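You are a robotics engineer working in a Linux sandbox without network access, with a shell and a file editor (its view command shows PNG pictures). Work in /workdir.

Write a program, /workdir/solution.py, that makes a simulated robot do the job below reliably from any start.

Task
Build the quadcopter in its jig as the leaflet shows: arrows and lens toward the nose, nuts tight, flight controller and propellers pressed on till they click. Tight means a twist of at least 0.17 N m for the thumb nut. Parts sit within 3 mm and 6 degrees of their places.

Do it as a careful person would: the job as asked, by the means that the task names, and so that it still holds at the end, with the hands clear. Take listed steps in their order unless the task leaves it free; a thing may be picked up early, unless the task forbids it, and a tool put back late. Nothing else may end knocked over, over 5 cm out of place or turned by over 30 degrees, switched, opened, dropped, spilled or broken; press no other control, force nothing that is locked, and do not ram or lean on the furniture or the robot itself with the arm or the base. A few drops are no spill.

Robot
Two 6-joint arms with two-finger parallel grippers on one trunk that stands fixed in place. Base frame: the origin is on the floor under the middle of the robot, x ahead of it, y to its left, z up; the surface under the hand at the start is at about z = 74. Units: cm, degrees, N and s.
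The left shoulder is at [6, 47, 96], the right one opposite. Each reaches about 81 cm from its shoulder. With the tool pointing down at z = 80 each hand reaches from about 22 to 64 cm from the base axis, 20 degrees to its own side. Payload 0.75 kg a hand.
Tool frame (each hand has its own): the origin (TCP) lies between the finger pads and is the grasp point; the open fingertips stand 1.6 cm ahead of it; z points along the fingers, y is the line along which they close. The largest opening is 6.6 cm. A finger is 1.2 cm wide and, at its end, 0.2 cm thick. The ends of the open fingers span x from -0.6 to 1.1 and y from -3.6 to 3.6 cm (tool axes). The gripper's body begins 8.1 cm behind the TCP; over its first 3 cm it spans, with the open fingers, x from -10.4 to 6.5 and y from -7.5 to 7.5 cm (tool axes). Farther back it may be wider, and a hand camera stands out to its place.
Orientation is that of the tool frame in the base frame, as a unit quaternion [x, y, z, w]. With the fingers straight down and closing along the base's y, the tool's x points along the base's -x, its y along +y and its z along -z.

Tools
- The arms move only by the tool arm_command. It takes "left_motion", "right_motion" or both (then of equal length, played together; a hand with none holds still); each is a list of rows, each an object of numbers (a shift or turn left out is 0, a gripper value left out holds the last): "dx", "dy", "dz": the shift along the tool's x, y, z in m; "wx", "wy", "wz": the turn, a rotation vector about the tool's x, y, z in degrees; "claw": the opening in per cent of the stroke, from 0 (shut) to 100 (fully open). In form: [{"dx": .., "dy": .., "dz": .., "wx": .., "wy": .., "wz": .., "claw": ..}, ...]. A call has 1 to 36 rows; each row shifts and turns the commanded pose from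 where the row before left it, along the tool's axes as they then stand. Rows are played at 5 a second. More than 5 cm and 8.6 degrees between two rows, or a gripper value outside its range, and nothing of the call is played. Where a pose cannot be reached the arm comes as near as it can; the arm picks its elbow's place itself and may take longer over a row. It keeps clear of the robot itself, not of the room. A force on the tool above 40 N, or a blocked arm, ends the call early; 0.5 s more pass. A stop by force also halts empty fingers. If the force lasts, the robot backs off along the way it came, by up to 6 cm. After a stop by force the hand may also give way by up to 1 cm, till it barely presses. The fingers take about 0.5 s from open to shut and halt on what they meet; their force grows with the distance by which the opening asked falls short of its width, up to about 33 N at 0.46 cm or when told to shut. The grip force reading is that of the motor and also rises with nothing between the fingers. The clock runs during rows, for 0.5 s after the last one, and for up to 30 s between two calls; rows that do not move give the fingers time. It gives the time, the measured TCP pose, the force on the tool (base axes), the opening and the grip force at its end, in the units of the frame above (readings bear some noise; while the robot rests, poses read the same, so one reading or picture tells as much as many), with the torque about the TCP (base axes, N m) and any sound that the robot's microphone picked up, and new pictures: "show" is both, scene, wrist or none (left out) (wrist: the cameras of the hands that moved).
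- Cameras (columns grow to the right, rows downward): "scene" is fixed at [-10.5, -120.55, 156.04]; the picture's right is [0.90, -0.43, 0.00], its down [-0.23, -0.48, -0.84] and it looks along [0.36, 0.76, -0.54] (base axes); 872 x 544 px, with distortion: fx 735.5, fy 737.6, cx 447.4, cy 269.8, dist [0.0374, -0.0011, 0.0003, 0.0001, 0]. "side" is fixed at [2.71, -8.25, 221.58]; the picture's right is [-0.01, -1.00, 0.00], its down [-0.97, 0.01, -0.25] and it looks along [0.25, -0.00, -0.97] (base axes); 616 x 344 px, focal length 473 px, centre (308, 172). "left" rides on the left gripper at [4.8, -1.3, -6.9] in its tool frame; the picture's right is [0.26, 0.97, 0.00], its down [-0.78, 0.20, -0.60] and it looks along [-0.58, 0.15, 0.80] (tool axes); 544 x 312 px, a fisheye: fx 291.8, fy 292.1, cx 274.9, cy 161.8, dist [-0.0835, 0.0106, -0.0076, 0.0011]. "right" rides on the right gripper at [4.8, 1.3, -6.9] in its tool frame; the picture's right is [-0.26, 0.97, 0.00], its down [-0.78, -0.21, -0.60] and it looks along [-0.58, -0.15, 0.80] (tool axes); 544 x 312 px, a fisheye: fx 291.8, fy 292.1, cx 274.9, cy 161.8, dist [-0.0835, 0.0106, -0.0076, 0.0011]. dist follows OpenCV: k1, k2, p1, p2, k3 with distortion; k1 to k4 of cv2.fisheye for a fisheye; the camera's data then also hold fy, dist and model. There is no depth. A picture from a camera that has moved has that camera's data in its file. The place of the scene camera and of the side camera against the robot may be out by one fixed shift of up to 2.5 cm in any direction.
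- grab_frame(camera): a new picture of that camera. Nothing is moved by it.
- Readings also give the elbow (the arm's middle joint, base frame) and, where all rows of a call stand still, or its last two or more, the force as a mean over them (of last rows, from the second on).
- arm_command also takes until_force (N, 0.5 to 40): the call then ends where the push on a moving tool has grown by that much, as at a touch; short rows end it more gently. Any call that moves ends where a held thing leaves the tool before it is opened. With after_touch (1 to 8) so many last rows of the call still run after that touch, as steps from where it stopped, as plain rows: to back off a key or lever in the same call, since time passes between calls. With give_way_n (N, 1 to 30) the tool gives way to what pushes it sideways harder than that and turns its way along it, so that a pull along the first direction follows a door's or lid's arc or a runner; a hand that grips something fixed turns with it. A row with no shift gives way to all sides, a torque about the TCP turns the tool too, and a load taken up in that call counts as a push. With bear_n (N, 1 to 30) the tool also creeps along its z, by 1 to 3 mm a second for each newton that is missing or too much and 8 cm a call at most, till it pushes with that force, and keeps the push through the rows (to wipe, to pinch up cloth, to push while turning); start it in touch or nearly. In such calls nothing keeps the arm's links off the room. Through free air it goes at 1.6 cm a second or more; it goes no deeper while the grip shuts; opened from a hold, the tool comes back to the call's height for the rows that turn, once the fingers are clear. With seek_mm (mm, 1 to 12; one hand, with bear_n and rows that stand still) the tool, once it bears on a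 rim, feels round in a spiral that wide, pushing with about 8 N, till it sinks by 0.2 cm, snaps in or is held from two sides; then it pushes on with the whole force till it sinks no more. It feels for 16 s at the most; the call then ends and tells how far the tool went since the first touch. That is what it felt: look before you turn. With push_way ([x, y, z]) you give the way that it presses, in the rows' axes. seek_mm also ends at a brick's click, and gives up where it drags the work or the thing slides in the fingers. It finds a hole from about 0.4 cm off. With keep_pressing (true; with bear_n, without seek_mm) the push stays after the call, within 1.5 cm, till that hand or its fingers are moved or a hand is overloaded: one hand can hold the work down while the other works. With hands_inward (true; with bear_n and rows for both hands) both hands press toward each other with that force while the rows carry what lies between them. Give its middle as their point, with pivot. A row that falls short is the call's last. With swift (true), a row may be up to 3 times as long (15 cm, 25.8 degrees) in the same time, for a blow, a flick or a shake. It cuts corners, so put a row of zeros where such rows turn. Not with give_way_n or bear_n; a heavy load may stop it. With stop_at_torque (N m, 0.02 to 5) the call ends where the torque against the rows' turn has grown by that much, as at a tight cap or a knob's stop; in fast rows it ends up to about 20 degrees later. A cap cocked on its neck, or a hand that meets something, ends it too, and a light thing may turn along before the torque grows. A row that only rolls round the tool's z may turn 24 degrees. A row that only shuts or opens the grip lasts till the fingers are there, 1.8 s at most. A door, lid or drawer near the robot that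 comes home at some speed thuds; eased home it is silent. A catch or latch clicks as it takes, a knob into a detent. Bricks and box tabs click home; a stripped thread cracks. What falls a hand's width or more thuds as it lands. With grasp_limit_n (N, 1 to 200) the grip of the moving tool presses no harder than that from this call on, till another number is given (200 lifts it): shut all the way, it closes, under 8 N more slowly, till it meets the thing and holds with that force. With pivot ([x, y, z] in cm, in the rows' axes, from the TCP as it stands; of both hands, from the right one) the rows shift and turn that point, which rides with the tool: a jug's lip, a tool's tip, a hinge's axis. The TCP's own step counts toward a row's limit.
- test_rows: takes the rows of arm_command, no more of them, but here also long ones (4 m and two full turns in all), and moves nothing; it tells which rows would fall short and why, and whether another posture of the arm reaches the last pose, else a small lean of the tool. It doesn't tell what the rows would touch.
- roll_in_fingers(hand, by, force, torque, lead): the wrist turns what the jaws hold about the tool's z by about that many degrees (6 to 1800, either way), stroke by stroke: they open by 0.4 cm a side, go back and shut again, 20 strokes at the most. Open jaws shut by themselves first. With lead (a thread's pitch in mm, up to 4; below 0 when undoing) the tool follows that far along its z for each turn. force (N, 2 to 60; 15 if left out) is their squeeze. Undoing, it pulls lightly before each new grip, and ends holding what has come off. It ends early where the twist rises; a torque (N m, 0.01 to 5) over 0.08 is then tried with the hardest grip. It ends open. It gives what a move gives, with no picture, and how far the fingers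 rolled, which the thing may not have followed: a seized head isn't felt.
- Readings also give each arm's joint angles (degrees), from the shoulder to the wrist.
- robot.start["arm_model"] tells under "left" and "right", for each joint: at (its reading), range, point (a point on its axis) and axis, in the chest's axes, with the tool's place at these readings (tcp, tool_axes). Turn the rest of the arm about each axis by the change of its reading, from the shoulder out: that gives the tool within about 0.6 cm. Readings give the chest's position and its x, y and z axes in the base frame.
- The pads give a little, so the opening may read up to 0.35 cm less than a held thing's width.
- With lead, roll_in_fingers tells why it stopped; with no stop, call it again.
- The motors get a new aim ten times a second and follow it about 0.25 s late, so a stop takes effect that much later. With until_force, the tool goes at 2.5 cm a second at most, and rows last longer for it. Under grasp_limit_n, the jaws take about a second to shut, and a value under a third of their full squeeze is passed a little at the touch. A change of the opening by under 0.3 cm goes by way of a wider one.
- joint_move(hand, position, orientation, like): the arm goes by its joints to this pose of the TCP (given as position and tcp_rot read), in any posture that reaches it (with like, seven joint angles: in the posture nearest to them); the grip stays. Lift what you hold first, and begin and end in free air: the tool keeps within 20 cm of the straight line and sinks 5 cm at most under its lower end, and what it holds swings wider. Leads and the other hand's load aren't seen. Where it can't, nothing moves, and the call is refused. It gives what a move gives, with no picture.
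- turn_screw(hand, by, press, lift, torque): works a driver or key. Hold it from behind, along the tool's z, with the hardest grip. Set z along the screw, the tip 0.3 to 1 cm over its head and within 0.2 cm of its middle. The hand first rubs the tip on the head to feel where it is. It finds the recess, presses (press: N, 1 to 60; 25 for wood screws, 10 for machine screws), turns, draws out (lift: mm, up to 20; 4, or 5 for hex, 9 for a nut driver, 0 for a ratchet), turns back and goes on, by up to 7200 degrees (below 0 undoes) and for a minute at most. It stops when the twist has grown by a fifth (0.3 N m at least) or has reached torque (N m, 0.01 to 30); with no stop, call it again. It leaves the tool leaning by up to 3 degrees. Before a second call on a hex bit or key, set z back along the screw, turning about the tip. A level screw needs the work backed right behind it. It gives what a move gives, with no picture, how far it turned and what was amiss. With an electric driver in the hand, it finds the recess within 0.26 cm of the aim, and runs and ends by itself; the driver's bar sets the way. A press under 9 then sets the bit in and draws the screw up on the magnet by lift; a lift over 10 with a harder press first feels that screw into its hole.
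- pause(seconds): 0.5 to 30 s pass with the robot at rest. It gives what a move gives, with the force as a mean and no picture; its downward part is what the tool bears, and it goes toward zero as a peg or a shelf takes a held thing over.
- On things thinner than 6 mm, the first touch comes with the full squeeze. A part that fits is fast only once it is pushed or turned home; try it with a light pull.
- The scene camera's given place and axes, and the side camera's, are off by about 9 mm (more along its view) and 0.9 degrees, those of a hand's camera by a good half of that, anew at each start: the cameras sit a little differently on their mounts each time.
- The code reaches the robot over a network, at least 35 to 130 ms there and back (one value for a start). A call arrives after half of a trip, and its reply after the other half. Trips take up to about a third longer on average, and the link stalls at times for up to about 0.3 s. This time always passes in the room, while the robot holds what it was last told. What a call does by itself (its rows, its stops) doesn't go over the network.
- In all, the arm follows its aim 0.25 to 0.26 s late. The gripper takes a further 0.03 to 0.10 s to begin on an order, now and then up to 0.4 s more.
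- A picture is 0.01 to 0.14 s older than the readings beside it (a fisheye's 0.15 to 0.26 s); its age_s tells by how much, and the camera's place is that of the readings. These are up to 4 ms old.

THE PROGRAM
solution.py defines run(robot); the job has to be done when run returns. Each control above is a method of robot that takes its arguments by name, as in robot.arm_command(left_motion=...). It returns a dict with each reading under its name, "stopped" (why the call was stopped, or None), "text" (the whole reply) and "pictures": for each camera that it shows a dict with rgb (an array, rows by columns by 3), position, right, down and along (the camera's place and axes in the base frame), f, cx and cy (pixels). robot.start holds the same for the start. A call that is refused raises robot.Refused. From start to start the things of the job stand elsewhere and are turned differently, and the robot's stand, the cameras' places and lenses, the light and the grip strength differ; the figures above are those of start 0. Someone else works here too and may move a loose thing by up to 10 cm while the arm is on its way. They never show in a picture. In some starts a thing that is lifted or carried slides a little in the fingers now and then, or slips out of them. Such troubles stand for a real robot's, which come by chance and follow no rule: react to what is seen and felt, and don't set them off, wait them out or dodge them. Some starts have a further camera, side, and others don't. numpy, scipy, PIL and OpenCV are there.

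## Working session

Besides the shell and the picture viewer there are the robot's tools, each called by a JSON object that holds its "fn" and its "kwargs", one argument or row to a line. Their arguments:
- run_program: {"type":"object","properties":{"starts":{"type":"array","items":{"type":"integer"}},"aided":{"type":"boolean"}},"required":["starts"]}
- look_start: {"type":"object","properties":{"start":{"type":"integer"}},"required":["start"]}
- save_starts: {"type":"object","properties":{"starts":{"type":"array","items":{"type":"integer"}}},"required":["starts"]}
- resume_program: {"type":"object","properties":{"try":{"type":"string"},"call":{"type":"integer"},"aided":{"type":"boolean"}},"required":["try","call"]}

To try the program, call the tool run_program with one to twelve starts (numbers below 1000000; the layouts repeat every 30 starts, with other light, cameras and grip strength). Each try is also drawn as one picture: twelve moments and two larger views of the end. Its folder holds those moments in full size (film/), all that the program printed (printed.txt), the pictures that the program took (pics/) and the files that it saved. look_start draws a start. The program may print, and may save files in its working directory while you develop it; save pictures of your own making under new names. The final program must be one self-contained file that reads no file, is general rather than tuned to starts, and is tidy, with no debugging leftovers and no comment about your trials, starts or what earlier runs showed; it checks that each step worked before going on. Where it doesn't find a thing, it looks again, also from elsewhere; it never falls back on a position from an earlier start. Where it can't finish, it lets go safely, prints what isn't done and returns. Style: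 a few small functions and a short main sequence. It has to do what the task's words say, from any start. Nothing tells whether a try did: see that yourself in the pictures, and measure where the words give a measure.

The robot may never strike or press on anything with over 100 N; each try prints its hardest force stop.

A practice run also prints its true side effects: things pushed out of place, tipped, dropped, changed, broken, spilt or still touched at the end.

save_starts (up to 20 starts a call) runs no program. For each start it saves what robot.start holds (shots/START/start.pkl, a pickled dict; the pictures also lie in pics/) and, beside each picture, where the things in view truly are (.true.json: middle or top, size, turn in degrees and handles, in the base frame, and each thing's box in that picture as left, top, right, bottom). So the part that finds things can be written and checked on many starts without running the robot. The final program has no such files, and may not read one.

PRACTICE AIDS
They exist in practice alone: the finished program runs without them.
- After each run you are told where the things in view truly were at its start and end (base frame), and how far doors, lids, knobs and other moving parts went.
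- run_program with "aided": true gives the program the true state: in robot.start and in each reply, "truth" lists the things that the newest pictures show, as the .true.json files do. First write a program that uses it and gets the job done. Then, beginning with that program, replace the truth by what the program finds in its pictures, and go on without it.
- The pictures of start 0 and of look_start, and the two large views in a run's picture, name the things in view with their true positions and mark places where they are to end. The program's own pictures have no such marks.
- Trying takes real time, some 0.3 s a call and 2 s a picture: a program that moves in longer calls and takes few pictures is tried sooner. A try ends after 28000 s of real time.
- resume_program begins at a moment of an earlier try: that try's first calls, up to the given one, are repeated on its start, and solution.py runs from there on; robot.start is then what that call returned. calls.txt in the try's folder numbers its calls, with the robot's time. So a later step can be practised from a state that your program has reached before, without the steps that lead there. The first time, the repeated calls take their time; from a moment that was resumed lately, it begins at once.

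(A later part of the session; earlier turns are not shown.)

{"fn": "run_program", "kwargs": {
  "starts": [100,109,111,113,114,116,118,91,93,99,117,119]
}}

```text
start 100: the program ran to its end; ended at 1902 s after 1486 calls; force stops 0; side effects: none; picture: runs/030_start100/film.png
truly, at the start (base frame, cm): orange motor arm middle [33.0, 14.6, 76.3], turned 47.0 degrees; silver motor arm middle [42.6, 0.9, 75.8], turned 170.0 degrees; orange motor arm middle [58.0, 0.1, 75.8], turned -44.0 degrees; silver motor arm middle [35.3, 30.8, 75.8], turned -27.0 degrees; power board middle [34.0, -32.7, 74.8], turned 134.0 degrees; nose camera middle [69.3, -38.8, 75.4], turned -45.0 degrees; red spacer middle [68.2, -32.6, 75.3], turned 128.0 degrees; red spacer middle [28.1, -13.5, 75.3], turned 119.0 degrees; red spacer middle [72.9, -33.1, 75.3], turned -20.0 degrees; red spacer middle [37.7, -45.8, 75.3], turned -112.0 degrees; top plate middle [30.2, -46.3, 74.7], turned 115.0 degrees; orange propeller middle [57.4, 18.1, 74.9], turned 28.0 degrees; white propeller middle [44.1, -40.2, 74.9], turned -170.0 degrees; orange propeller middle [62.9, -49.2, 74.9], turned -97.0 degrees; white propeller middle [47.1, 23.7, 74.9], turned 0.0 degrees; flight controller middle [36.9, -56.4, 74.6], turned -143.0 degrees
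truly, at the end (base frame, cm): orange motor arm middle [51.4, -18.4, 77.1], turned -45.0 degrees; silver motor arm middle [51.4, -7.6, 77.1], turned 46.0 degrees; orange motor arm middle [40.6, -7.7, 77.1], turned 136.0 degrees; silver motor arm middle [40.6, -18.4, 77.1], turned -136.0 degrees; power board middle [47.0, -12.9, 77.4], turned -90.0 degrees; nose camera middle [40.3, -13.0, 77.5], turned -90.0 degrees; red spacer middle [43.4, -10.3, 78.1], turned 128.0 degrees; red spacer middle [48.6, -10.3, 78.1], turned 130.0 degrees; red spacer middle [43.4, -15.5, 78.1], turned 57.0 degrees; red spacer middle [48.6, -15.5, 78.1], turned -7.0 degrees; top plate middle [46.0, -13.0, 80.1], turned 90.0 degrees; orange propeller middle [36.9, -4.2, 79.5], turned -44.0 degrees; white propeller middle [37.0, -21.9, 79.5], turned 44.0 degrees; orange propeller middle [55.0, -22.0, 79.5], turned -45.0 degrees; white propeller middle [54.9, -3.9, 79.5], turned -134.0 degrees; flight controller middle [46.1, -12.9, 78.4], turned -90.0 degrees
[175] a orange arm is not where it was; [1486] Not done: 0 | filled 20 cpu 180 rss 351

start 109: the program ran to its end; ended at 2408 s after 1820 calls; force stops 0; side effects: none; picture: runs/030_start109/film.png
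truly, at the start (base frame, cm): orange motor arm middle [30.6, 39.9, 75.8], turned 89.0 degrees; silver motor arm middle [31.3, 5.5, 75.8], turned 107.0 degrees; orange motor arm middle [44.3, 44.3, 75.8], turned -8.0 degrees; silver motor arm middle [47.9, 31.2, 76.3], turned 111.0 degrees; power board middle [36.8, -21.7, 74.8], turned 4.0 degrees; nose camera middle [37.5, -35.9, 75.4], turned -26.0 degrees; red spacer middle [53.4, -12.4, 75.3], turned -55.0 degrees; red spacer middle [57.8, -18.2, 75.3], turned 119.0 degrees; red spacer middle [60.7, -10.3, 75.3], turned -78.0 degrees; red spacer middle [26.1, -39.8, 75.3], turned 143.0 degrees; top plate middle [37.9, -49.3, 74.7], turned -70.0 degrees; orange propeller middle [59.6, 5.0, 75.0], turned -14.0 degrees; white propeller middle [38.7, -12.0, 74.9], turned -74.0 degrees; orange propeller middle [66.5, -27.1, 74.9], turned -172.0 degrees; white propeller middle [57.8, 31.2, 74.9], turned -1.0 degrees; flight controller middle [29.5, -33.3, 74.6], turned 84.0 degrees
truly, at the end (base frame, cm): orange motor arm middle [40.6, 7.4, 77.1], turned 135.0 degrees; silver motor arm middle [40.5, -3.3, 77.1], turned -135.0 degrees; orange motor arm middle [51.3, -3.4, 77.1], turned -46.0 degrees; silver motor arm middle [51.4, 7.4, 77.1], turned 45.0 degrees; power board middle [46.9, 2.0, 77.4], turned -90.0 degrees; nose camera middle [40.3, 2.1, 77.5], turned -90.0 degrees; red spacer middle [43.4, 4.6, 78.1], turned 74.0 degrees; red spacer middle [43.4, -0.6, 78.1], turned 147.0 degrees; red spacer middle [48.6, 4.6, 78.1], turned -63.0 degrees; red spacer middle [48.6, -0.6, 78.1], turned 54.0 degrees; top plate middle [46.0, 2.0, 80.1], turned 90.0 degrees; orange propeller middle [37.0, 10.9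, 79.5], turned -44.0 degrees; white propeller middle [36.9, -6.9, 79.5], turned -136.0 degrees; orange propeller middle [54.9, -7.0, 79.5], turned 135.0 degrees; white propeller middle [55.0, 10.9, 79.5], turned -135.0 degrees; flight controller middle [46.0, 2.0, 78.4], turned -91.0 degrees
[142] a white propeller is not under the fingers; [1373] a nut is not where it was; [1391] a nut is not where it was; [1820] Not done: 0 | filled 20 cpu 207 rss 354

start 111: the program ran to its end; ended at 2154 s after 1701 calls; force stops 0; side effects: none; picture: runs/030_start111/film.png
truly, at the start (base frame, cm): orange motor arm middle [32.0, 23.8, 76.3], turned -90.0 degrees; silver motor arm middle [33.1, 41.6, 75.8], turned -60.0 degrees; orange motor arm middle [55.9, 25.4, 75.8], turned 78.0 degrees; silver motor arm middle [48.5, 33.4, 76.3], turned 90.0 degrees; power board middle [35.7, -9.0, 74.8], turned -84.0 degrees; nose camera middle [39.5, -26.4, 75.4], turned 48.0 degrees; red spacer middle [40.6, 21.9, 75.3], turned -42.0 degrees; red spacer middle [65.4, -30.6, 75.3], turned 112.0 degrees; red spacer middle [31.6, 0.1, 75.3], turned -13.0 degrees; red spacer middle [63.4, -20.9, 75.3], turned 113.0 degrees; top plate middle [41.6, -34.2, 74.7], turned 100.0 degrees; orange propeller middle [66.3, 41.2, 74.9], turned 113.0 degrees; white propeller middle [72.8, -23.2, 74.9], turned -25.0 degrees; orange propeller middle [59.8, 8.8, 75.0], turned -23.0 degrees; white propeller middle [46.5, 46.3, 74.9], turned 83.0 degrees; flight controller middle [32.4, -32.3, 74.6], turned 67.0 degrees
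truly, at the end (base frame, cm): orange motor arm middle [51.4, 1.6, 77.1], turned -45.0 degrees; silver motor arm middle [40.6, 1.6, 77.1], turned -135.0 degrees; orange motor arm middle [40.6, 12.3, 77.1], turned 137.0 degrees; silver motor arm middle [51.5, 12.3, 77.1], turned 44.0 degrees; power board middle [47.0, 7.1, 77.4], turned -90.0 degrees; nose camera middle [40.3, 7.0, 77.5], turned -90.0 degrees; red spacer middle [48.7, 9.6, 78.1], turned -24.0 degrees; red spacer middle [48.7, 4.4, 78.1], turned -127.0 degrees; red spacer middle [43.5, 9.7, 78.1], turned 99.0 degrees; red spacer middle [43.5, 4.5, 78.1], turned 139.0 degrees; top plate middle [46.1, 7.1, 80.1], turned -90.0 degrees; orange propeller middle [36.9, 15.8, 79.5], turned 137.0 degrees; white propeller middle [37.1, -2.0, 79.5], turned -135.0 degrees; orange propeller middle [55.0, -1.9, 79.5], turned 135.0 degrees; white propeller middle [55.2, 15.8, 79.5], turned 44.0 degrees; flight controller middle [46.1, 7.1, 78.4], turned -90.0 degrees
[485] the flight controller does not go on; [1601] the orange propeller needs another grip; [1701] Not done: 0 | filled 20 cpu 179 rss 347

start 113: the program ran to its end; ended at 2278 s after 1814 calls; force stops 0; side effects: none; picture: runs/030_start113/film.png
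truly, at the start (base frame, cm): orange motor arm middle [30.5, 28.5, 76.3], turned 90.0 degrees; silver motor arm middle [38.9, 27.9, 76.3], turned 49.0 degrees; orange motor arm middle [38.5, 40.5, 75.8], turned -176.0 degrees; silver motor arm middle [50.2, 15.6, 76.2], turned 25.0 degrees; power board middle [29.0, -6.2, 74.8], turned 3.0 degrees; nose camera middle [69.2, -34.9, 75.4], turned 89.0 degrees; red spacer middle [50.1, -35.2, 75.8], turned 106.0 degrees; red spacer middle [48.1, -28.3, 75.8], turned -100.0 degrees; red spacer middle [40.7, -42.8, 75.3], turned 119.0 degrees; red spacer middle [64.3, -42.8, 75.3], turned 160.0 degrees; top plate middle [32.0, -33.2, 74.7], turned -151.0 degrees; orange propeller middle [53.3, 26.6, 74.9], turned -122.0 degrees; white propeller middle [55.9, -12.9, 74.9], turned 73.0 degrees; orange propeller middle [60.9, -23.5, 74.9], turned -87.0 degrees; white propeller middle [66.1, 33.5, 74.9], turned 38.0 degrees; flight controller middle [35.2, -14.9, 74.6], turned -32.0 degrees
truly, at the end (base frame, cm): orange motor arm middle [51.3, -3.4, 77.1], turned -46.0 degrees; silver motor arm middle [51.4, 7.5, 77.1], turned 45.0 degrees; orange motor arm middle [40.6, 7.4, 77.1], turned 136.0 degrees; silver motor arm middle [40.7, -3.4, 77.1], turned -134.0 degrees; power board middle [46.9, 2.1, 77.4], turned -90.0 degrees; nose camera middle [40.3, 2.1, 77.5], turned -90.0 degrees; red spacer middle [48.6, 4.7, 78.1], turned -35.0 degrees; red spacer middle [43.4, 4.6, 78.1], turned 162.0 degrees; top plate middle [46.0, 2.0, 80.1], turned 0.0 degrees; orange propeller middle [37.0, 10.9, 79.5], turned 136.0 degrees; white propeller middle [37.2, -7.0, 79.5], turned -135.0 degrees; orange propeller middle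 [54.8, -7.1, 79.5], turned -46.0 degrees; white propeller middle [54.9, 11.1, 79.5], turned 45.0 degrees; flight controller middle [46.0, 2.1, 78.4], turned -90.0 degrees; thumb nut middle [43.4, 4.6, 80.5], turned 116.0 degrees; thumb nut middle [48.6, 4.6, 80.5], turned 87.0 degrees
again; again; [1814] Not done: 0 | filled 20 cpu 180 rss 352

start 114: the program ran to its end; ended at 2215 s after 1751 calls; force stops 0; side effects: none; picture: runs/030_start114/film.png
truly, at the start (base frame, cm): orange motor arm middle [30.5, 23.5, 76.3], turned 90.0 degrees; silver motor arm middle [41.9, 9.7, 76.2], turned 39.0 degrees; orange motor arm middle [31.4, 4.6, 75.8], turned 95.0 degrees; silver motor arm middle [37.7, 39.2, 75.8], turned -39.0 degrees; power board middle [28.6, -17.5, 74.8], turned 159.0 degrees; nose camera middle [29.8, -26.4, 75.4], turned -140.0 degrees; red spacer middle [62.8, -3.2, 75.3], turned -158.0 degrees; red spacer middle [40.5, -39.5, 75.3], turned 26.0 degrees; red spacer middle [63.2, -14.9, 75.3], turned 162.0 degrees; red spacer middle [37.7, -19.6, 75.3], turned 23.0 degrees; top plate middle [36.2, -51.7, 74.7], turned -153.0 degrees; orange propeller middle [57.0, 14.5, 74.9], turned 147.0 degrees; white propeller middle [63.1, -45.3, 74.9], turned -95.0 degrees; orange propeller middle [70.9, -35.9, 74.9], turned -152.0 degrees; white propeller middle [51.8, 35.5, 74.9], turned 49.0 degrees; flight controller middle [41.3, -24.5, 74.6], turned 74.0 degrees
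truly, at the end (base frame, cm): orange motor arm middle [51.4, -8.4, 77.1], turned -45.0 degrees; silver motor arm middle [40.6, -8.4, 77.1], turned -135.0 degrees; orange motor arm middle [40.5, 2.3, 77.1], turned 137.0 degrees; silver motor arm middle [51.4, 2.4, 77.1], turned 45.0 degrees; power board middle [46.9, -3.0, 77.4], turned -90.0 degrees; nose camera middle [40.3, -3.0, 77.5], turned -90.0 degrees; red spacer middle [48.6, -5.6, 78.1], turned 24.0 degrees; red spacer middle [43.4, -0.4, 78.1], turned -66.0 degrees; red spacer middle [48.6, -0.5, 78.1], turned 169.0 degrees; red spacer middle [43.4, -5.6, 78.1], turned 37.0 degrees; top plate middle [46.0, -3.0, 80.1], turned 0.0 degrees; orange propeller middle [36.9, 5.8, 79.5], turned 137.0 degrees; white propeller middle [37.0, -11.9, 79.5], turned 45.0 degrees; orange propeller middle [55.0, -12.0, 79.5], turned 135.0 degrees; white propeller middle [55.0, 5.9, 79.5], turned -135.0 degrees; flight controller middle [46.0, -3.0, 78.4], turned -91.0 degrees
again; again; [1751] Not done: 0 | filled 20 cpu 199 rss 348

start 116: the program ran to its end; ended at 2245 s after 1773 calls; force stops 0; side effects: none; picture: runs/030_start116/film.png
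truly, at the start (base frame, cm): orange motor arm middle [32.4, 19.9, 75.8], turned 96.0 degrees; silver motor arm middle [36.9, 35.1, 76.3], turned -94.0 degrees; orange motor arm middle [44.2, 23.4, 76.2], turned 95.0 degrees; silver motor arm middle [48.5, 38.4, 76.3], turned 90.0 degrees; power board middle [29.5, -0.4, 74.8], turned 110.0 degrees; nose camera middle [40.9, -12.5, 75.4], turned 148.0 degrees; red spacer middle [52.2, -16.0, 75.3], turned -176.0 degrees; red spacer middle [59.3, -25.3, 75.3], turned 118.0 degrees; red spacer middle [35.8, -21.1, 75.3], turned -7.0 degrees; red spacer middle [30.6, -11.6, 75.3], turned -138.0 degrees; top plate middle [29.9, -29.5, 74.7], turned 26.0 degrees; orange propeller middle [54.5, 26.4, 74.9], turned 72.0 degrees; white propeller middle [52.3, -4.8, 75.0], turned 177.0 degrees; orange propeller middle [66.9, -19.6, 74.9], turned -18.0 degrees; white propeller middle [57.8, 50.8, 74.9], turned -59.0 degrees; flight controller middle [54.6, -32.6, 74.6], turned -27.0 degrees
truly, at the end (base frame, cm): orange motor arm middle [40.5, 17.3, 77.1], turned 137.0 degrees; silver motor arm middle [40.5, 6.6, 77.1], turned -136.0 degrees; orange motor arm middle [51.4, 6.5, 77.1], turned -45.0 degrees; silver motor arm middle [51.4, 17.4, 77.1], turned 46.0 degrees; power board middle [46.9, 12.0, 77.4], turned -90.0 degrees; nose camera middle [40.4, 12.0, 77.5], turned -90.0 degrees; red spacer middle [43.4, 9.4, 78.1], turned -111.0 degrees; red spacer middle [43.4, 14.6, 78.1], turned -142.0 degrees; red spacer middle [48.6, 9.3, 78.1], turned -129.0 degrees; red spacer middle [48.6, 14.5, 78.1], turned -93.0 degrees; top plate middle [46.0, 12.0, 80.1], turned 179.0 degrees; orange propeller middle [54.9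, 2.9, 79.5], turned -45.0 degrees; white propeller middle [36.9, 3.1, 79.5], turned 42.0 degrees; orange propeller middle [36.9, 20.7, 79.5], turned -43.0 degrees; white propeller middle [54.9, 21.0, 79.5], turned -127.0 degrees; flight controller middle [46.0, 12.0, 78.4], turned -90.0 degrees
again; again; pop; [1671] A pop was heard, but the flight controller is out of reach and was not pressed again.; again; again; again; [1773] Not done: 0 | filled 20 cpu 204 rss 352

start 118: the program ran to its end; ended at 2411 s after 1937 calls; force stops 0; side effects: none; picture: runs/030_start118/film.png
truly, at the start (base frame, cm): orange motor arm middle [30.5, 33.4, 76.3], turned 90.0 degrees; silver motor arm middle [31.6, 51.0, 75.8], turned -91.0 degrees; orange motor arm middle [36.7, 33.4, 76.3], turned 74.0 degrees; silver motor arm middle [44.5, 45.0, 75.8], turned 9.0 degrees; power board middle [32.6, -16.4, 74.8], turned -120.0 degrees; nose camera middle [55.7, -12.1, 75.4], turned 96.0 degrees; red spacer middle [45.3, 21.8, 75.3], turned -48.0 degrees; red spacer middle [28.9, 5.0, 75.3], turned -18.0 degrees; red spacer middle [42.0, -14.9, 75.3], turned -165.0 degrees; red spacer middle [43.7, -31.5, 75.3], turned -125.0 degrees; top plate middle [34.6, -27.2, 74.7], turned 2.0 degrees; orange propeller middle [62.1, 33.8, 74.9], turned 38.0 degrees; white propeller middle [61.1, 9.9, 74.9], turned 2.0 degrees; orange propeller middle [56.7, -32.2, 74.9], turned -85.0 degrees; white propeller middle [72.7, 35.2, 74.9], turned -33.0 degrees; flight controller middle [37.8, -35.6, 74.6], turned -24.0 degrees
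truly, at the end (base frame, cm): orange motor arm middle [40.5, 12.2, 77.1], turned 137.0 degrees; silver motor arm middle [40.6, 1.6, 77.1], turned -135.0 degrees; orange motor arm middle [51.5, 1.7, 77.1], turned -44.0 degrees; silver motor arm middle [51.5, 12.3, 77.1], turned 44.0 degrees; power board middle [46.9, 7.0, 77.4], turned -90.0 degrees; nose camera middle [40.3, 7.0, 77.5], turned -90.0 degrees; red spacer middle [43.4, 9.6, 78.1], turned 56.0 degrees; red spacer middle [48.6, 9.6, 78.1], turned -7.0 degrees; top plate middle [46.0, 7.0, 80.1], turned 180.0 degrees; orange propeller middle [36.8, 15.7, 79.5], turned -43.0 degrees; white propeller middle [37.1, -2.0, 79.5], turned -135.0 degrees; orange propeller middle [55.2, -1.8, 79.5], turned -44.0 degrees; white propeller middle [55.2, 15.8, 79.5], turned -136.0 degrees; flight controller middle [46.0, 7.0, 78.4], turned -90.0 degrees; thumb nut middle [48.6, 4.4, 80.5], turned 43.0 degrees; thumb nut middle [43.4, 9.6, 80.5], turned 124.0 degrees
[175] a silver arm slipped out; [176] stopped (left hand): the held thing left the tool; the commanded pose is now the measured one; [235] a orange arm slipped out; [236] stopped (left hand): the held thing left the tool; the commanded pose is now the measured one; [549] the flight controller does not go on; again; [1022] stopped (left hand): the held thing left the tool; the commanded pose is now the measured one; [1047] stopped (left hand): the held thing left the tool; the commanded pose is now the measured one; again; [1937] Not done: 0 | filled 20 cpu 215 rss 350

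start 91: the program ran to its end; ended at 2398 s after 1803 calls; force stops 0; side effects: none; picture: runs/030_start91/film.png
truly, at the start (base frame, cm): orange motor arm middle [60.8, 51.0, 75.8], turned 171.0 degrees; silver motor arm middle [34.5, 34.0, 76.3], turned 131.0 degrees; orange motor arm middle [50.9, 38.0, 76.3], turned 64.0 degrees; silver motor arm middle [72.5, 38.0, 75.8], turned 171.0 degrees; power board middle [41.3, -43.2, 74.8], turned -159.0 degrees; nose camera middle [39.5, -24.4, 75.4], turned -55.0 degrees; red spacer middle [42.8, -20.0, 75.3], turned -124.0 degrees; red spacer middle [43.9, -5.2, 75.3], turned 42.0 degrees; red spacer middle [58.2, -31.6, 75.3], turned 28.0 degrees; red spacer middle [52.8, -28.8, 75.3], turned 25.0 degrees; top plate middle [34.8, 9.3, 74.7], turned -80.0 degrees; orange propeller middle [61.0, 33.0, 74.9], turned 6.0 degrees; white propeller middle [63.8, 15.7, 74.9], turned -5.0 degrees; orange propeller middle [52.9, -1.1, 75.0], turned 106.0 degrees; white propeller middle [69.5, 45.2, 74.9], turned -88.0 degrees; flight controller middle [38.8, -11.5, 74.6], turned 57.0 degrees
truly, at the end (base frame, cm): orange motor arm middle [56.5, 6.7, 77.1], turned -45.0 degrees; silver motor arm middle [56.4, 17.4, 77.1], turned 45.0 degrees; orange motor arm middle [45.7, 17.4, 77.1], turned 135.0 degrees; silver motor arm middle [45.7, 6.5, 77.1], turned -133.0 degrees; power board middle [51.9, 12.1, 77.4], turned -90.0 degrees; nose camera middle [45.3, 12.0, 77.5], turned -90.0 degrees; red spacer middle [53.7, 9.5, 78.1], turned -17.0 degrees; red spacer middle [53.6, 14.6, 78.1], turned 115.0 degrees; red spacer middle [48.5, 14.6, 78.1], turned 129.0 degrees; red spacer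 middle [48.5, 9.4, 78.1], turned 26.0 degrees; top plate middle [51.1, 12.1, 80.1], turned -90.0 degrees; orange propeller middle [42.1, 21.0, 79.5], turned -45.0 degrees; white propeller middle [42.3, 2.9, 79.5], turned 46.0 degrees; orange propeller middle [60.1, 3.2, 79.5], turned 135.0 degrees; white propeller middle [60.0, 21.0, 79.5], turned -135.0 degrees; flight controller middle [51.0, 12.1, 78.4], turned -90.0 degrees
[304] a silver arm slipped out; [354] a silver arm slipped out; [355] stopped (left hand): the held thing left the tool; the commanded pose is now the measured one; again; again; [1803] Not done: 0 | filled 20 cpu 229 rss 355

start 93: the program ran to its end; ended at 2263 s after 1814 calls; force stops 0; side effects: none; picture: runs/030_start93/film.png
truly, at the start (base frame, cm): orange motor arm middle [43.5, 44.3, 75.8], turned -164.0 degrees; silver motor arm middle [31.9, 10.3, 76.2], turned 110.0 degrees; orange motor arm middle [27.2, 29.5, 75.8], turned -93.0 degrees; silver motor arm middle [48.5, 28.4, 76.3], turned 90.0 degrees; power board middle [24.9, -8.8, 74.8], turned 120.0 degrees; nose camera middle [45.3, -27.9, 75.4], turned -104.0 degrees; red spacer middle [55.5, -42.5, 75.3], turned 74.0 degrees; red spacer middle [26.9, -23.3, 75.3], turned 98.0 degrees; red spacer middle [28.6, -0.3, 75.3], turned -35.0 degrees; red spacer middle [48.2, -18.0, 75.8], turned -6.0 degrees; top plate middle [34.6, -27.8, 74.7], turned 55.0 degrees; orange propeller middle [57.7, 25.8, 74.9], turned 15.0 degrees; white propeller middle [48.8, -45.0, 74.9], turned 11.0 degrees; orange propeller middle [60.8, -30.2, 74.9], turned -48.0 degrees; white propeller middle [44.0, 16.5, 74.9], turned -112.0 degrees; flight controller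 middle [49.8, -12.4, 74.6], turned 128.0 degrees
truly, at the end (base frame, cm): orange motor arm middle [40.6, 7.4, 77.1], turned 136.0 degrees; silver motor arm middle [51.4, 7.4, 77.1], turned 45.0 degrees; orange motor arm middle [51.4, -3.4, 77.1], turned -46.0 degrees; silver motor arm middle [40.7, -3.4, 77.1], turned -135.0 degrees; power board middle [46.9, 2.0, 77.4], turned -90.0 degrees; nose camera middle [40.3, 2.1, 77.5], turned -90.0 degrees; red spacer middle [48.6, 4.6, 78.1], turned 70.0 degrees; red spacer middle [48.6, -0.6, 78.1], turned -22.0 degrees; red spacer middle [43.4, 4.6, 78.1], turned 84.0 degrees; red spacer middle [43.4, -0.6, 78.1], turned 22.0 degrees; top plate middle [46.0, 2.0, 80.1], turned 180.0 degrees; orange propeller middle [37.0, 10.9, 79.5], turned -44.0 degrees; white propeller middle [37.1, -7.0, 79.5], turned -135.0 degrees; orange propeller middle [54.9, -7.0, 79.5], turned -46.0 degrees; white propeller middle [55.0, 11.0, 79.5], turned 45.0 degrees; flight controller middle [46.0, 2.0, 78.4], turned -90.0 degrees
again; [1638] a white propeller is not where it was; again; [1814] Not done: 0 | filled 20 cpu 180 rss 347

start 99: the program ran to its end; ended at 2365 s after 1871 calls; force stops 0; side effects: none; picture: runs/030_start99/film.png
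truly, at the start (base frame, cm): orange motor arm middle [54.1, 27.4, 76.3], turned -70.0 degrees; silver motor arm middle [31.1, 31.8, 75.8], turned 90.0 degrees; orange motor arm middle [41.9, 18.7, 76.2], turned 106.0 degrees; silver motor arm middle [43.1, 46.4, 75.8], turned -139.0 degrees; power board middle [45.4, -22.7, 74.8], turned -112.0 degrees; nose camera middle [52.6, -6.5, 75.4], turned 176.0 degrees; red spacer middle [44.6, -8.8, 75.3], turned 42.0 degrees; red spacer middle [46.2, -14.5, 75.3], turned -135.0 degrees; red spacer middle [48.1, -8.0, 75.3], turned -38.0 degrees; red spacer middle [62.2, -10.3, 75.3], turned 27.0 degrees; top plate middle [65.8, -36.0, 74.7], turned -6.0 degrees; orange propeller middle [66.7, 37.0, 74.9], turned 106.0 degrees; white propeller middle [57.9, -25.0, 74.9], turned 169.0 degrees; orange propeller middle [36.6, -9.2, 74.9], turned 50.0 degrees; white propeller middle [58.2, 50.5, 74.9], turned 153.0 degrees; flight controller middle [34.7, -29.7, 74.6], turned -47.0 degrees
truly, at the end (base frame, cm): orange motor arm middle [45.7, 12.5, 77.1], turned 134.0 degrees; silver motor arm middle [56.3, 12.5, 77.1], turned 46.0 degrees; orange motor arm middle [56.4, 1.6, 77.1], turned -45.0 degrees; silver motor arm middle [45.6, 1.7, 77.1], turned -136.0 degrees; power board middle [51.9, 7.1, 77.4], turned -90.0 degrees; nose camera middle [45.3, 7.1, 77.5], turned -90.0 degrees; red spacer middle [53.6, 9.6, 78.1], turned 129.0 degrees; red spacer middle [48.4, 9.6, 78.1], turned 140.0 degrees; red spacer middle [48.3, 4.4, 78.1], turned 7.0 degrees; top plate middle [51.0, 7.0, 80.1], turned 90.0 degrees; orange propeller middle [42.1, 16.1, 79.5], turned 134.0 degrees; white propeller middle [59.8,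 16.1, 79.5], turned 46.0 degrees; orange propeller middle [60.0, -1.9, 79.5], turned -45.0 degrees; white propeller middle [41.9, -1.9, 79.5], turned 43.0 degrees; flight controller middle [51.0, 7.1, 78.4], turned -90.0 degrees; thumb nut middle [48.4, 9.6, 80.5], turned -113.0 degrees
[1871] Not done: 0 | filled 20 cpu 192 rss 271

start 117: the program ran to its end; ended at 2845 s after 2435 calls; force stops 0; side effects: none; picture: runs/030_start117/film.png
truly, at the start (base frame, cm): orange motor arm middle [33.1, 28.8, 75.8], turned 73.0 degrees; silver motor arm middle [41.0, 24.3, 76.3], turned 86.0 degrees; orange motor arm middle [50.0, 36.0, 75.8], turned -11.0 degrees; silver motor arm middle [63.8, 6.3, 76.2], turned 72.0 degrees; power board middle [35.3, -18.0, 74.8], turned -165.0 degrees; nose camera middle [65.2, -42.6, 75.4], turned -37.0 degrees; red spacer middle [34.7, -25.5, 75.3], turned 161.0 degrees; red spacer middle [41.5, -43.0, 75.3], turned -94.0 degrees; red spacer middle [41.5, -31.2, 75.3], turned -90.0 degrees; red spacer middle [46.0, -27.6, 75.3], turned -179.0 degrees; top plate middle [47.1, -19.7, 74.7], turned 152.0 degrees; orange propeller middle [60.2, 27.0, 74.9], turned -107.0 degrees; white propeller middle [45.1, -48.7, 74.9], turned -4.0 degrees; orange propeller middle [57.2, -36.6, 74.9], turned -97.0 degrees; white propeller middle [49.6, 11.2, 74.9], turned -76.0 degrees; flight controller middle [38.5, -52.6, 74.6], turned 132.0 degrees
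truly, at the end (base frame, cm): orange motor arm middle [45.6, 2.3, 77.1], turned 136.0 degrees; silver motor arm middle [56.4, 2.4, 77.1], turned 45.0 degrees; orange motor arm middle [56.3, -8.5, 77.1], turned -46.0 degrees; silver motor arm middle [45.6, -8.4, 77.1], turned -135.0 degrees; power board middle [51.9, -3.0, 77.4], turned -91.0 degrees; nose camera middle [45.3, -3.0, 77.5], turned -91.0 degrees; red spacer middle [53.6, -0.5, 78.1], turned 8.0 degrees; red spacer middle [53.6, -5.7, 78.1], turned 65.0 degrees; red spacer middle [48.4, -5.6, 78.1], turned -76.0 degrees; red spacer middle [48.4, -0.4, 78.1], turned 89.0 degrees; top plate middle [51.0, -3.1, 80.1], turned 180.0 degrees; orange propeller middle [42.0, 5.8, 79.5], turned 136.0 degrees; white propeller middle [42.0, -11.9, 79.5], turned -136.0 degrees; orange propeller middle [59.8, -12.2, 79.5], turned -46.0 degrees; white propeller middle [60.0, 6.0, 79.5], turned 46.0 degrees; flight controller middle [51.0, -3.0, 78.4], turned -91.0 degrees
[501] the silver arm does not go on; [512] a silver arm is not where it was put; [637] a pose is out of reach; [664] a pose is out of reach; [2435] Not done: 0 | filled 20 cpu 204 rss 352

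start 119: the program ran to its end; ended at 2433 s after 1853 calls; force stops 0; side effects: none; picture: runs/030_start119/film.png
truly, at the start (base frame, cm): orange motor arm middle [35.2, 24.6, 76.3], turned 101.0 degrees; silver motor arm middle [45.2, 44.6, 75.8], turned -96.0 degrees; orange motor arm middle [43.5, 8.8, 76.2], turned 61.0 degrees; silver motor arm middle [42.4, 24.7, 76.3], turned 100.0 degrees; power board middle [32.9, -23.4, 74.8], turned 112.0 degrees; nose camera middle [31.3, -7.7, 75.4], turned -61.0 degrees; red spacer middle [35.3, -15.7, 75.3], turned -100.0 degrees; red spacer middle [27.1, -35.3, 75.3], turned 159.0 degrees; red spacer middle [44.7, -43.5, 75.3], turned -42.0 degrees; red spacer middle [33.1, -38.9, 75.3], turned -178.0 degrees; top plate middle [36.1, -49.2, 74.7], turned 178.0 degrees; orange propeller middle [55.4, 16.7, 74.9], turned 178.0 degrees; white propeller middle [59.0, -28.8, 74.9], turned -157.0 degrees; orange propeller middle [70.2, -36.9, 74.9], turned 31.0 degrees; white propeller middle [67.2, 26.5, 74.9], turned -144.0 degrees; flight controller middle [62.8, -3.1, 74.6], turned -133.0 degrees
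truly, at the end (base frame, cm): orange motor arm middle [51.4, -8.5, 77.1], turned -46.0 degrees; silver motor arm middle [51.3, 2.5, 77.1], turned 46.0 degrees; orange motor arm middle [40.5, 2.3, 77.1], turned 137.0 degrees; silver motor arm middle [40.5, -8.3, 77.1], turned -137.0 degrees; power board middle [46.9, -3.0, 77.4], turned -90.0 degrees; nose camera middle [40.3, -2.9, 77.5], turned -90.0 degrees; red spacer middle [48.6, -0.5, 78.1], turned -81.0 degrees; red spacer middle [48.6, -5.7, 78.1], turned -21.0 degrees; red spacer middle [43.4, -5.6, 78.1], turned -23.0 degrees; red spacer middle [43.4, -0.4, 78.1], turned 95.0 degrees; top plate middle [46.0, -3.0, 80.1], turned 89.0 degrees; orange propeller middle [36.8, 5.8, 79.5], turned 137.0 degrees; white propeller middle [36.8, -11.7, 79.5], turned 43.0 degrees; orange propeller middle [54.9, -12.1, 79.5], turned -46.0 degrees; white propeller middle [54.8, 6.1, 79.5], turned -134.0 degrees; flight controller middle [46.0, -3.0, 78.4], turned -90.0 degrees
[211] a pose is out of reach; [384] the silver arm needs another grip; [734] a nut is not where it was; [1853] Not done: 0 | filled 20 cpu 203 rss 350
```

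```bash
cd /workdir; for d in runs/030_start*; do echo "$d: $(grep -h 'check.*arm' $d/trace.txt | sed -E 's/.*\[(.*)\]/\1/' | awk '{printf "%s(%s,%s) ", $6,$1,$2}') | $(awk '/mount.*propeller/{p=1;printf "\n   %s ", $0} p&&/carrier/{x=$0; gsub(/[][]/," ",x); n=split(x,a," "); printf "%s ", a[n]}' $d/trace.txt | sed -E 's/mount (\w+) propeller.*(left|right) ([0-9]+) \[ *(\S+) +(\S+).*\]/\1 \2 \4 \5:/' | tr -d '\n' | tr -s ' ')"; done; grep -h "mount.*arm" runs/030_start118/trace.txt runs/030_start116/trace.txt
```

```text
runs/030_start100: -0.15(0.,-0.04) 0.13(-0.06,0.05) -0.5(0.02,-0.02) 0.12(0.02,0.01)  |  white right -9. -9.: -0.46 -0.37 -0.48 -0.33 orange right 9. -9.: -0.02 0.15 0.07 -0.23 orange left -9. 9.: 1.16 1.04 1.11 1.18 white left 9. 9.: 1.26 1.11 1.16 0.93 
runs/030_start109: -0.14(-0.06,-0.03) 0.2(0.01,-0.03) 0.06(0.01,-0.03) -0.35(0.06,0.)  |  white right -9. -9.: -0.23 -0.16 -0.14 -0.76 orange left -9. 9.: 0.39 0.33 0.41 0.35 white left 9. 9.: 0.27 0.16 0.17 0.13 orange right 9. -9.: -0.93 -0.73 -0.83 -0.89 
runs/030_start111: -0.14(0.06,0.01) -0.27(0.01,0.02) 0.24(0.06,-0.01) 1.84(-0.02,0.01)  |  white left 9. 9.: -0.9 -0.95 -1.03 -0.92 orange left -9. 9.: 2.07 1.73 1.69 1.81 orange right 9. -9.: orange right 9. -9.: -0.3 -0.2 -0.25 -0.12 white right -9. -9.: 0.32 0.16 0.23 0.07 
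runs/030_start113: -0.91(0.04,0.) -0.07(0.12,0.02) 0.15(0.02,0.03) 0.48(-0.09,0.03)  |  orange left -9. 9.: 0.18 0.14 0.14 0.24 0.97 white right -9. -9.: 0.63 0.36 0.52 0.39 white left 9. 9.: 0.41 0.37 0.31 0.37 orange right 9. -9.: -1.17 -1.27 -1.37 -1.52 
runs/030_start114: -0.05(0.05,-0.01) 0.28(0.,0.04) 0.12(0.,-0.02) 0.32(0.04,0.01)  |  white right -9. -9.: 0.18 0.6 0.46 0.17 -0.16 orange left -9. 9.: 1.57 1.68 1.81 1.42 white left 9. 9.: 0.25 0.25 0.23 -0.32 orange right 9. -9.: -0.18 -0.05 -0.07 -0.34 
runs/030_start116: 0.12(-0.05,-0.06) 0.07(-0.02,-0.01) 0.15(0.01,-0.04) -0.02(-0.03,0.07)  |  white left 9. 9.: 0.49 0.65 -0.39 0.56 0.6 white left -9. -9.: -1.54 -1.46 -1.55 -1.68 orange left -9. 9.: 1.78 1.66 1.68 1.58 0.44 -1.69 1.55 orange right 9. -9.: -0.79 -0.58 -0.52 -0.8 
runs/030_start117: 0.43(-0.02,0.) -0.3(0.08,-0.01) -0.09(0.,-0.01) 0.41(0.03,0.)  |  white right -9. -9.: -0.06 0. -0.1 -0.32 orange left -9. 9.: 1.12 1.19 1.24 0.77 orange right 9. -9.: -1.55 -1.59 -1.5 -1.53 white left 9. 9.: 0.92 1.53 1.58 0.33 
runs/030_start118: 0.(-0.,-0.07) 0.72(0.08,0.03) 0.73(-0.02,-0.01) 0.65(0.01,0.04)  |  orange left -9. 9.: 1.86 1.84 1.84 1.84 1.98 white left -9. -9.: -0.07 0.01 -0.03 -0.05 orange right 9. -9.: 1.14 1.08 1.13 1.03 white left 9. 9.: -0.82 -1.02 -0.97 -0.96 
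runs/030_start119: 0.42(-0.02,-0.01) -0.1(0.,-0.01) 0.3(0.04,0.03) -0.79(-0.06,-0.01)  |  white right -9. -9.: -1.6 -2.03 -1.86 -1.39 orange left -9. 9.: 1.92 1.87 1.92 1.96 white left 9. 9.: 1.13 1.05 1.1 1.12 orange right 9. -9.: -1.02 -1.09 -1.03 -1.15 
runs/030_start91: 0.21(0.05,-0.03) 0.12(0.01,0.01) 1.14(0.04,0.02) -0.12(0.05,-0.02)  |  white left -9. -9.: 0.94 0.78 0.87 0.78 1.02 orange left -9. 9.: -0.54 -0.56 -0.62 -0.43 white left 9. 9.: -0.06 0.02 -0.01 -0.14 orange right 9. -9.: -0.23 -0.04 -0.18 0.19 
runs/030_start93: 0.3(0.,-0.01) -0.25(0.05,-0.01) -0.35(-0.02,-0.02) -0.08(-0.02,0.05)  |  white right -9. -9.: white right -9. -9.: 0.15 0.32 0.15 0.13 0.12 orange left -9. 9.: 0.37 0.82 0.9 1.13 white left 9. 9.: 0.24 0.3 0.18 0.09 orange right 9. -9.: -0.89 -0.96 -0.88 -0.9 
runs/030_start99: 0.23(-0.11,-0.07) 0.21(0.06,0.01) -0.11(0.11,0.) -0.49(-0.07,-0.02)  |  orange left -9. 9.: -0.26 -0.74 -0.73 -0.81 white left -9. -9.: -1.28 -1.24 -1.3 -1.11 orange right 9. -9.: 0.12 0.14 0.14 -0.21 white left 9. 9.: 1.67 1.67 1.57 1.23 
  mount silver arm [31.8 54.9] 0.0 left 0 [ 2.6  2.6  2.1  0.   0.  45. ]
  mount silver arm [40.9 44.4] 2.1 left 7 [ 2.6  2.6  2.1  0.   0.  45. ]
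  mount orange arm [35.7 29.6] 0.9 left 0 [ -2.6   2.6   2.1   0.    0.  135. ]
  mount orange arm [30.6 29.6] 1.8 left 0 [ -2.6   2.6   2.1   0.    0.  135. ]
  mount silver arm [31.5 55.4] 0.9 left 0 [  -2.6   -2.6    2.1   -0.    -0.  -135. ]
  mount orange arm [35.6 29.1] 1.3 left 7 [  2.6  -2.6   2.1   0.    0.  -45. ]
  mount silver arm [49.3 34.4] 0.0 left 0 [ 2.6  2.6  2.1  0.   0.  45. ]
  mount orange arm [45.3 19.4] 0.0 left 0 [  2.6  -2.6   2.1   0.    0.  -45. ]
  mount silver arm [37.9 39. ] 0.9 left 0 [  -2.6   -2.6    2.1   -0.    -0.  -135. ]
  mount orange arm [33.4 15.9] 1.8 left 0 [ -2.6   2.6   2.1   0.    0.  135. ]
```

```bash
cd /workdir; grep -n "HEARD\|again\|pop" runs/030_start116/trace.txt; awk '/mount white propeller/{c++} c>=1' runs/030_start116/trace.txt | grep -n -B32 -A14 "HEARD.*pop" | cut -c1-140
```

```text
232:    HEARD snap
239:  again flight controller left 0
725:    HEARD snap
732:  again white propeller left 0
771:    HEARD snap
816:    HEARD snap
828:    HEARD pop
841:A pop was heard, but the flight controller is out of reach and was not pressed again.
843:  again white propeller left 0
848:    HEARD snap
857:  again white propeller left 0
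870:  again orange propeller left 0
917:    HEARD snap
97-    opening 1.52 held [ 0.07 -0.03 -0.01 -0.11 -0.13  0.03]
98-    load [0.53, 0.72] 223 [ 0.    0.01 -0.05 -0.05 -0.41  0.06]
99-[1619] t=2063 picked orange propeller
100-    load [0.68, 0.68] 206 [-0. -0.  0.  0.  0. -0.]
101-    jig 0.64 455 [ 0.01  0.01  0.01 -0.05  0.   -0.03]
102-    carrier 0.51 391 [-0.01 -0.03 -0.01 -0.09  0.1   1.78]
103-    lower 0.35 [ 0.5 -0.2  0.2] [0.3, 0.1, 2.3]
104-    load [0.63, 0.63] 207 [-0. -0.  0.  0.  0. -0.]
105-    jig 0.61 464 [ 0.01  0.02  0.01 -0.1   0.01  0.04]
106-    carrier 0.51 417 [-0.06 -0.04 -0.04 -0.02  0.11  1.66]
107-    lower 0.35 [ 1.2 -0.   1.1] [0.8, 0.1, 2.2]
108-    load [0.6, 0.62] 206 [-0. -0.  0.  0.  0. -0.]
109-    jig 0.6 457 [ 0.02  0.    0.01 -0.11  0.01  0.02]
110-    carrier 0.51 410 [-0.05 -0.04 -0.04 -0.04  0.12  1.68]
111-    lower -0.35 [ 2.  -0.4  3.2] [-0.5, 1.8, 8.9]
112-   mouth lies deeper by 0.08
113-    lower -0.37 [ 0.8 -0.7  2.7] [-0.4, 1.1, 6.4]
114-   attempt 0 offset [-0.6  0.1] depth 0.1
115-    lower -0.37 [-0.2  0.   0.7] [0.3, 0.1, 2.3]
116-    lower -0.70 [-0.1 -0.2  0. ] [0.1, -0.5, 2.2]
117-    HEARD snap
118-    lower -1.23 [0.  0.1 2.7] [-1.3, 2.0, 10.2]
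119-   attempt 1 offset [-0.8  0.3] depth 0.96
120-    jig 0.7 472 [-0.02  0.01 -0.03 -0.13 -0.01 -0.03]
121-    carrier 0.53 386 [-0.01 -0.03 -0.03 -0.08  0.1   1.58]
122-   check orange propeller 0.73 [-0.01  0.01 -0.09  0.2  -0.37  0.26]
123-[1641] t=2089 ready 19
124-  relay orange propeller [55.2 26.2] 15.1 left 12 [ 30.   2.  74.   0.   0. 105.]
125-    see orange propeller 0.86 [ 0.01 -0.02 -0.   -0.59  0.73  0.03]
126-    see orange propeller 0.81 [ 0.04 -0.01  0.05 -0.3  -0.21  0.01]
127-    miss [1.6 1.  1.7]
128-    miss [1.6 1.3 2.3]
129:    HEARD pop
130-    miss [-3.3 -1.1 -1.6]
131-    miss [ 0.4  0.2 -1.6]
132-    see orange propeller 0.7 [-0.01  0.08  0.02 -0.09  0.04  0.08]
133-    opening 1.52 held [0.01 0.12 0.18 0.02 0.09 0.06]
134-    load [0.34, 0.66] 269 [ 0.09 -0.02  0.02  0.28 -2.59  0.14]
135-    load [0.71, 0.76] 265 [-0. -0. -0.  0. -0. -0.]
136-    lower 0.20 [-0.2 -0.3 -0.1] [-4.1, 6.6, 2.1]
137-    lower -0.15 [ 0.3 -1.   0.7] [0.6, -1.1, 1.2]
138-    lower -0.40 [ 0.  -0.5  1.7] [-4.7, 8.9, 4.3]
139-    lower -0.65 [ 0.2 -0.5  4.2] [2.6, -2.9, 11.7]
140-    see orange propeller 0.84 [ 0.06  0.16  0.05 -0.33  0.22  0.84]
141-[1671] t=2130 ready 19
142-A pop was heard, but the flight controller is out of reach and was not pressed again.
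143-[1671] t=2130 ready 19
```

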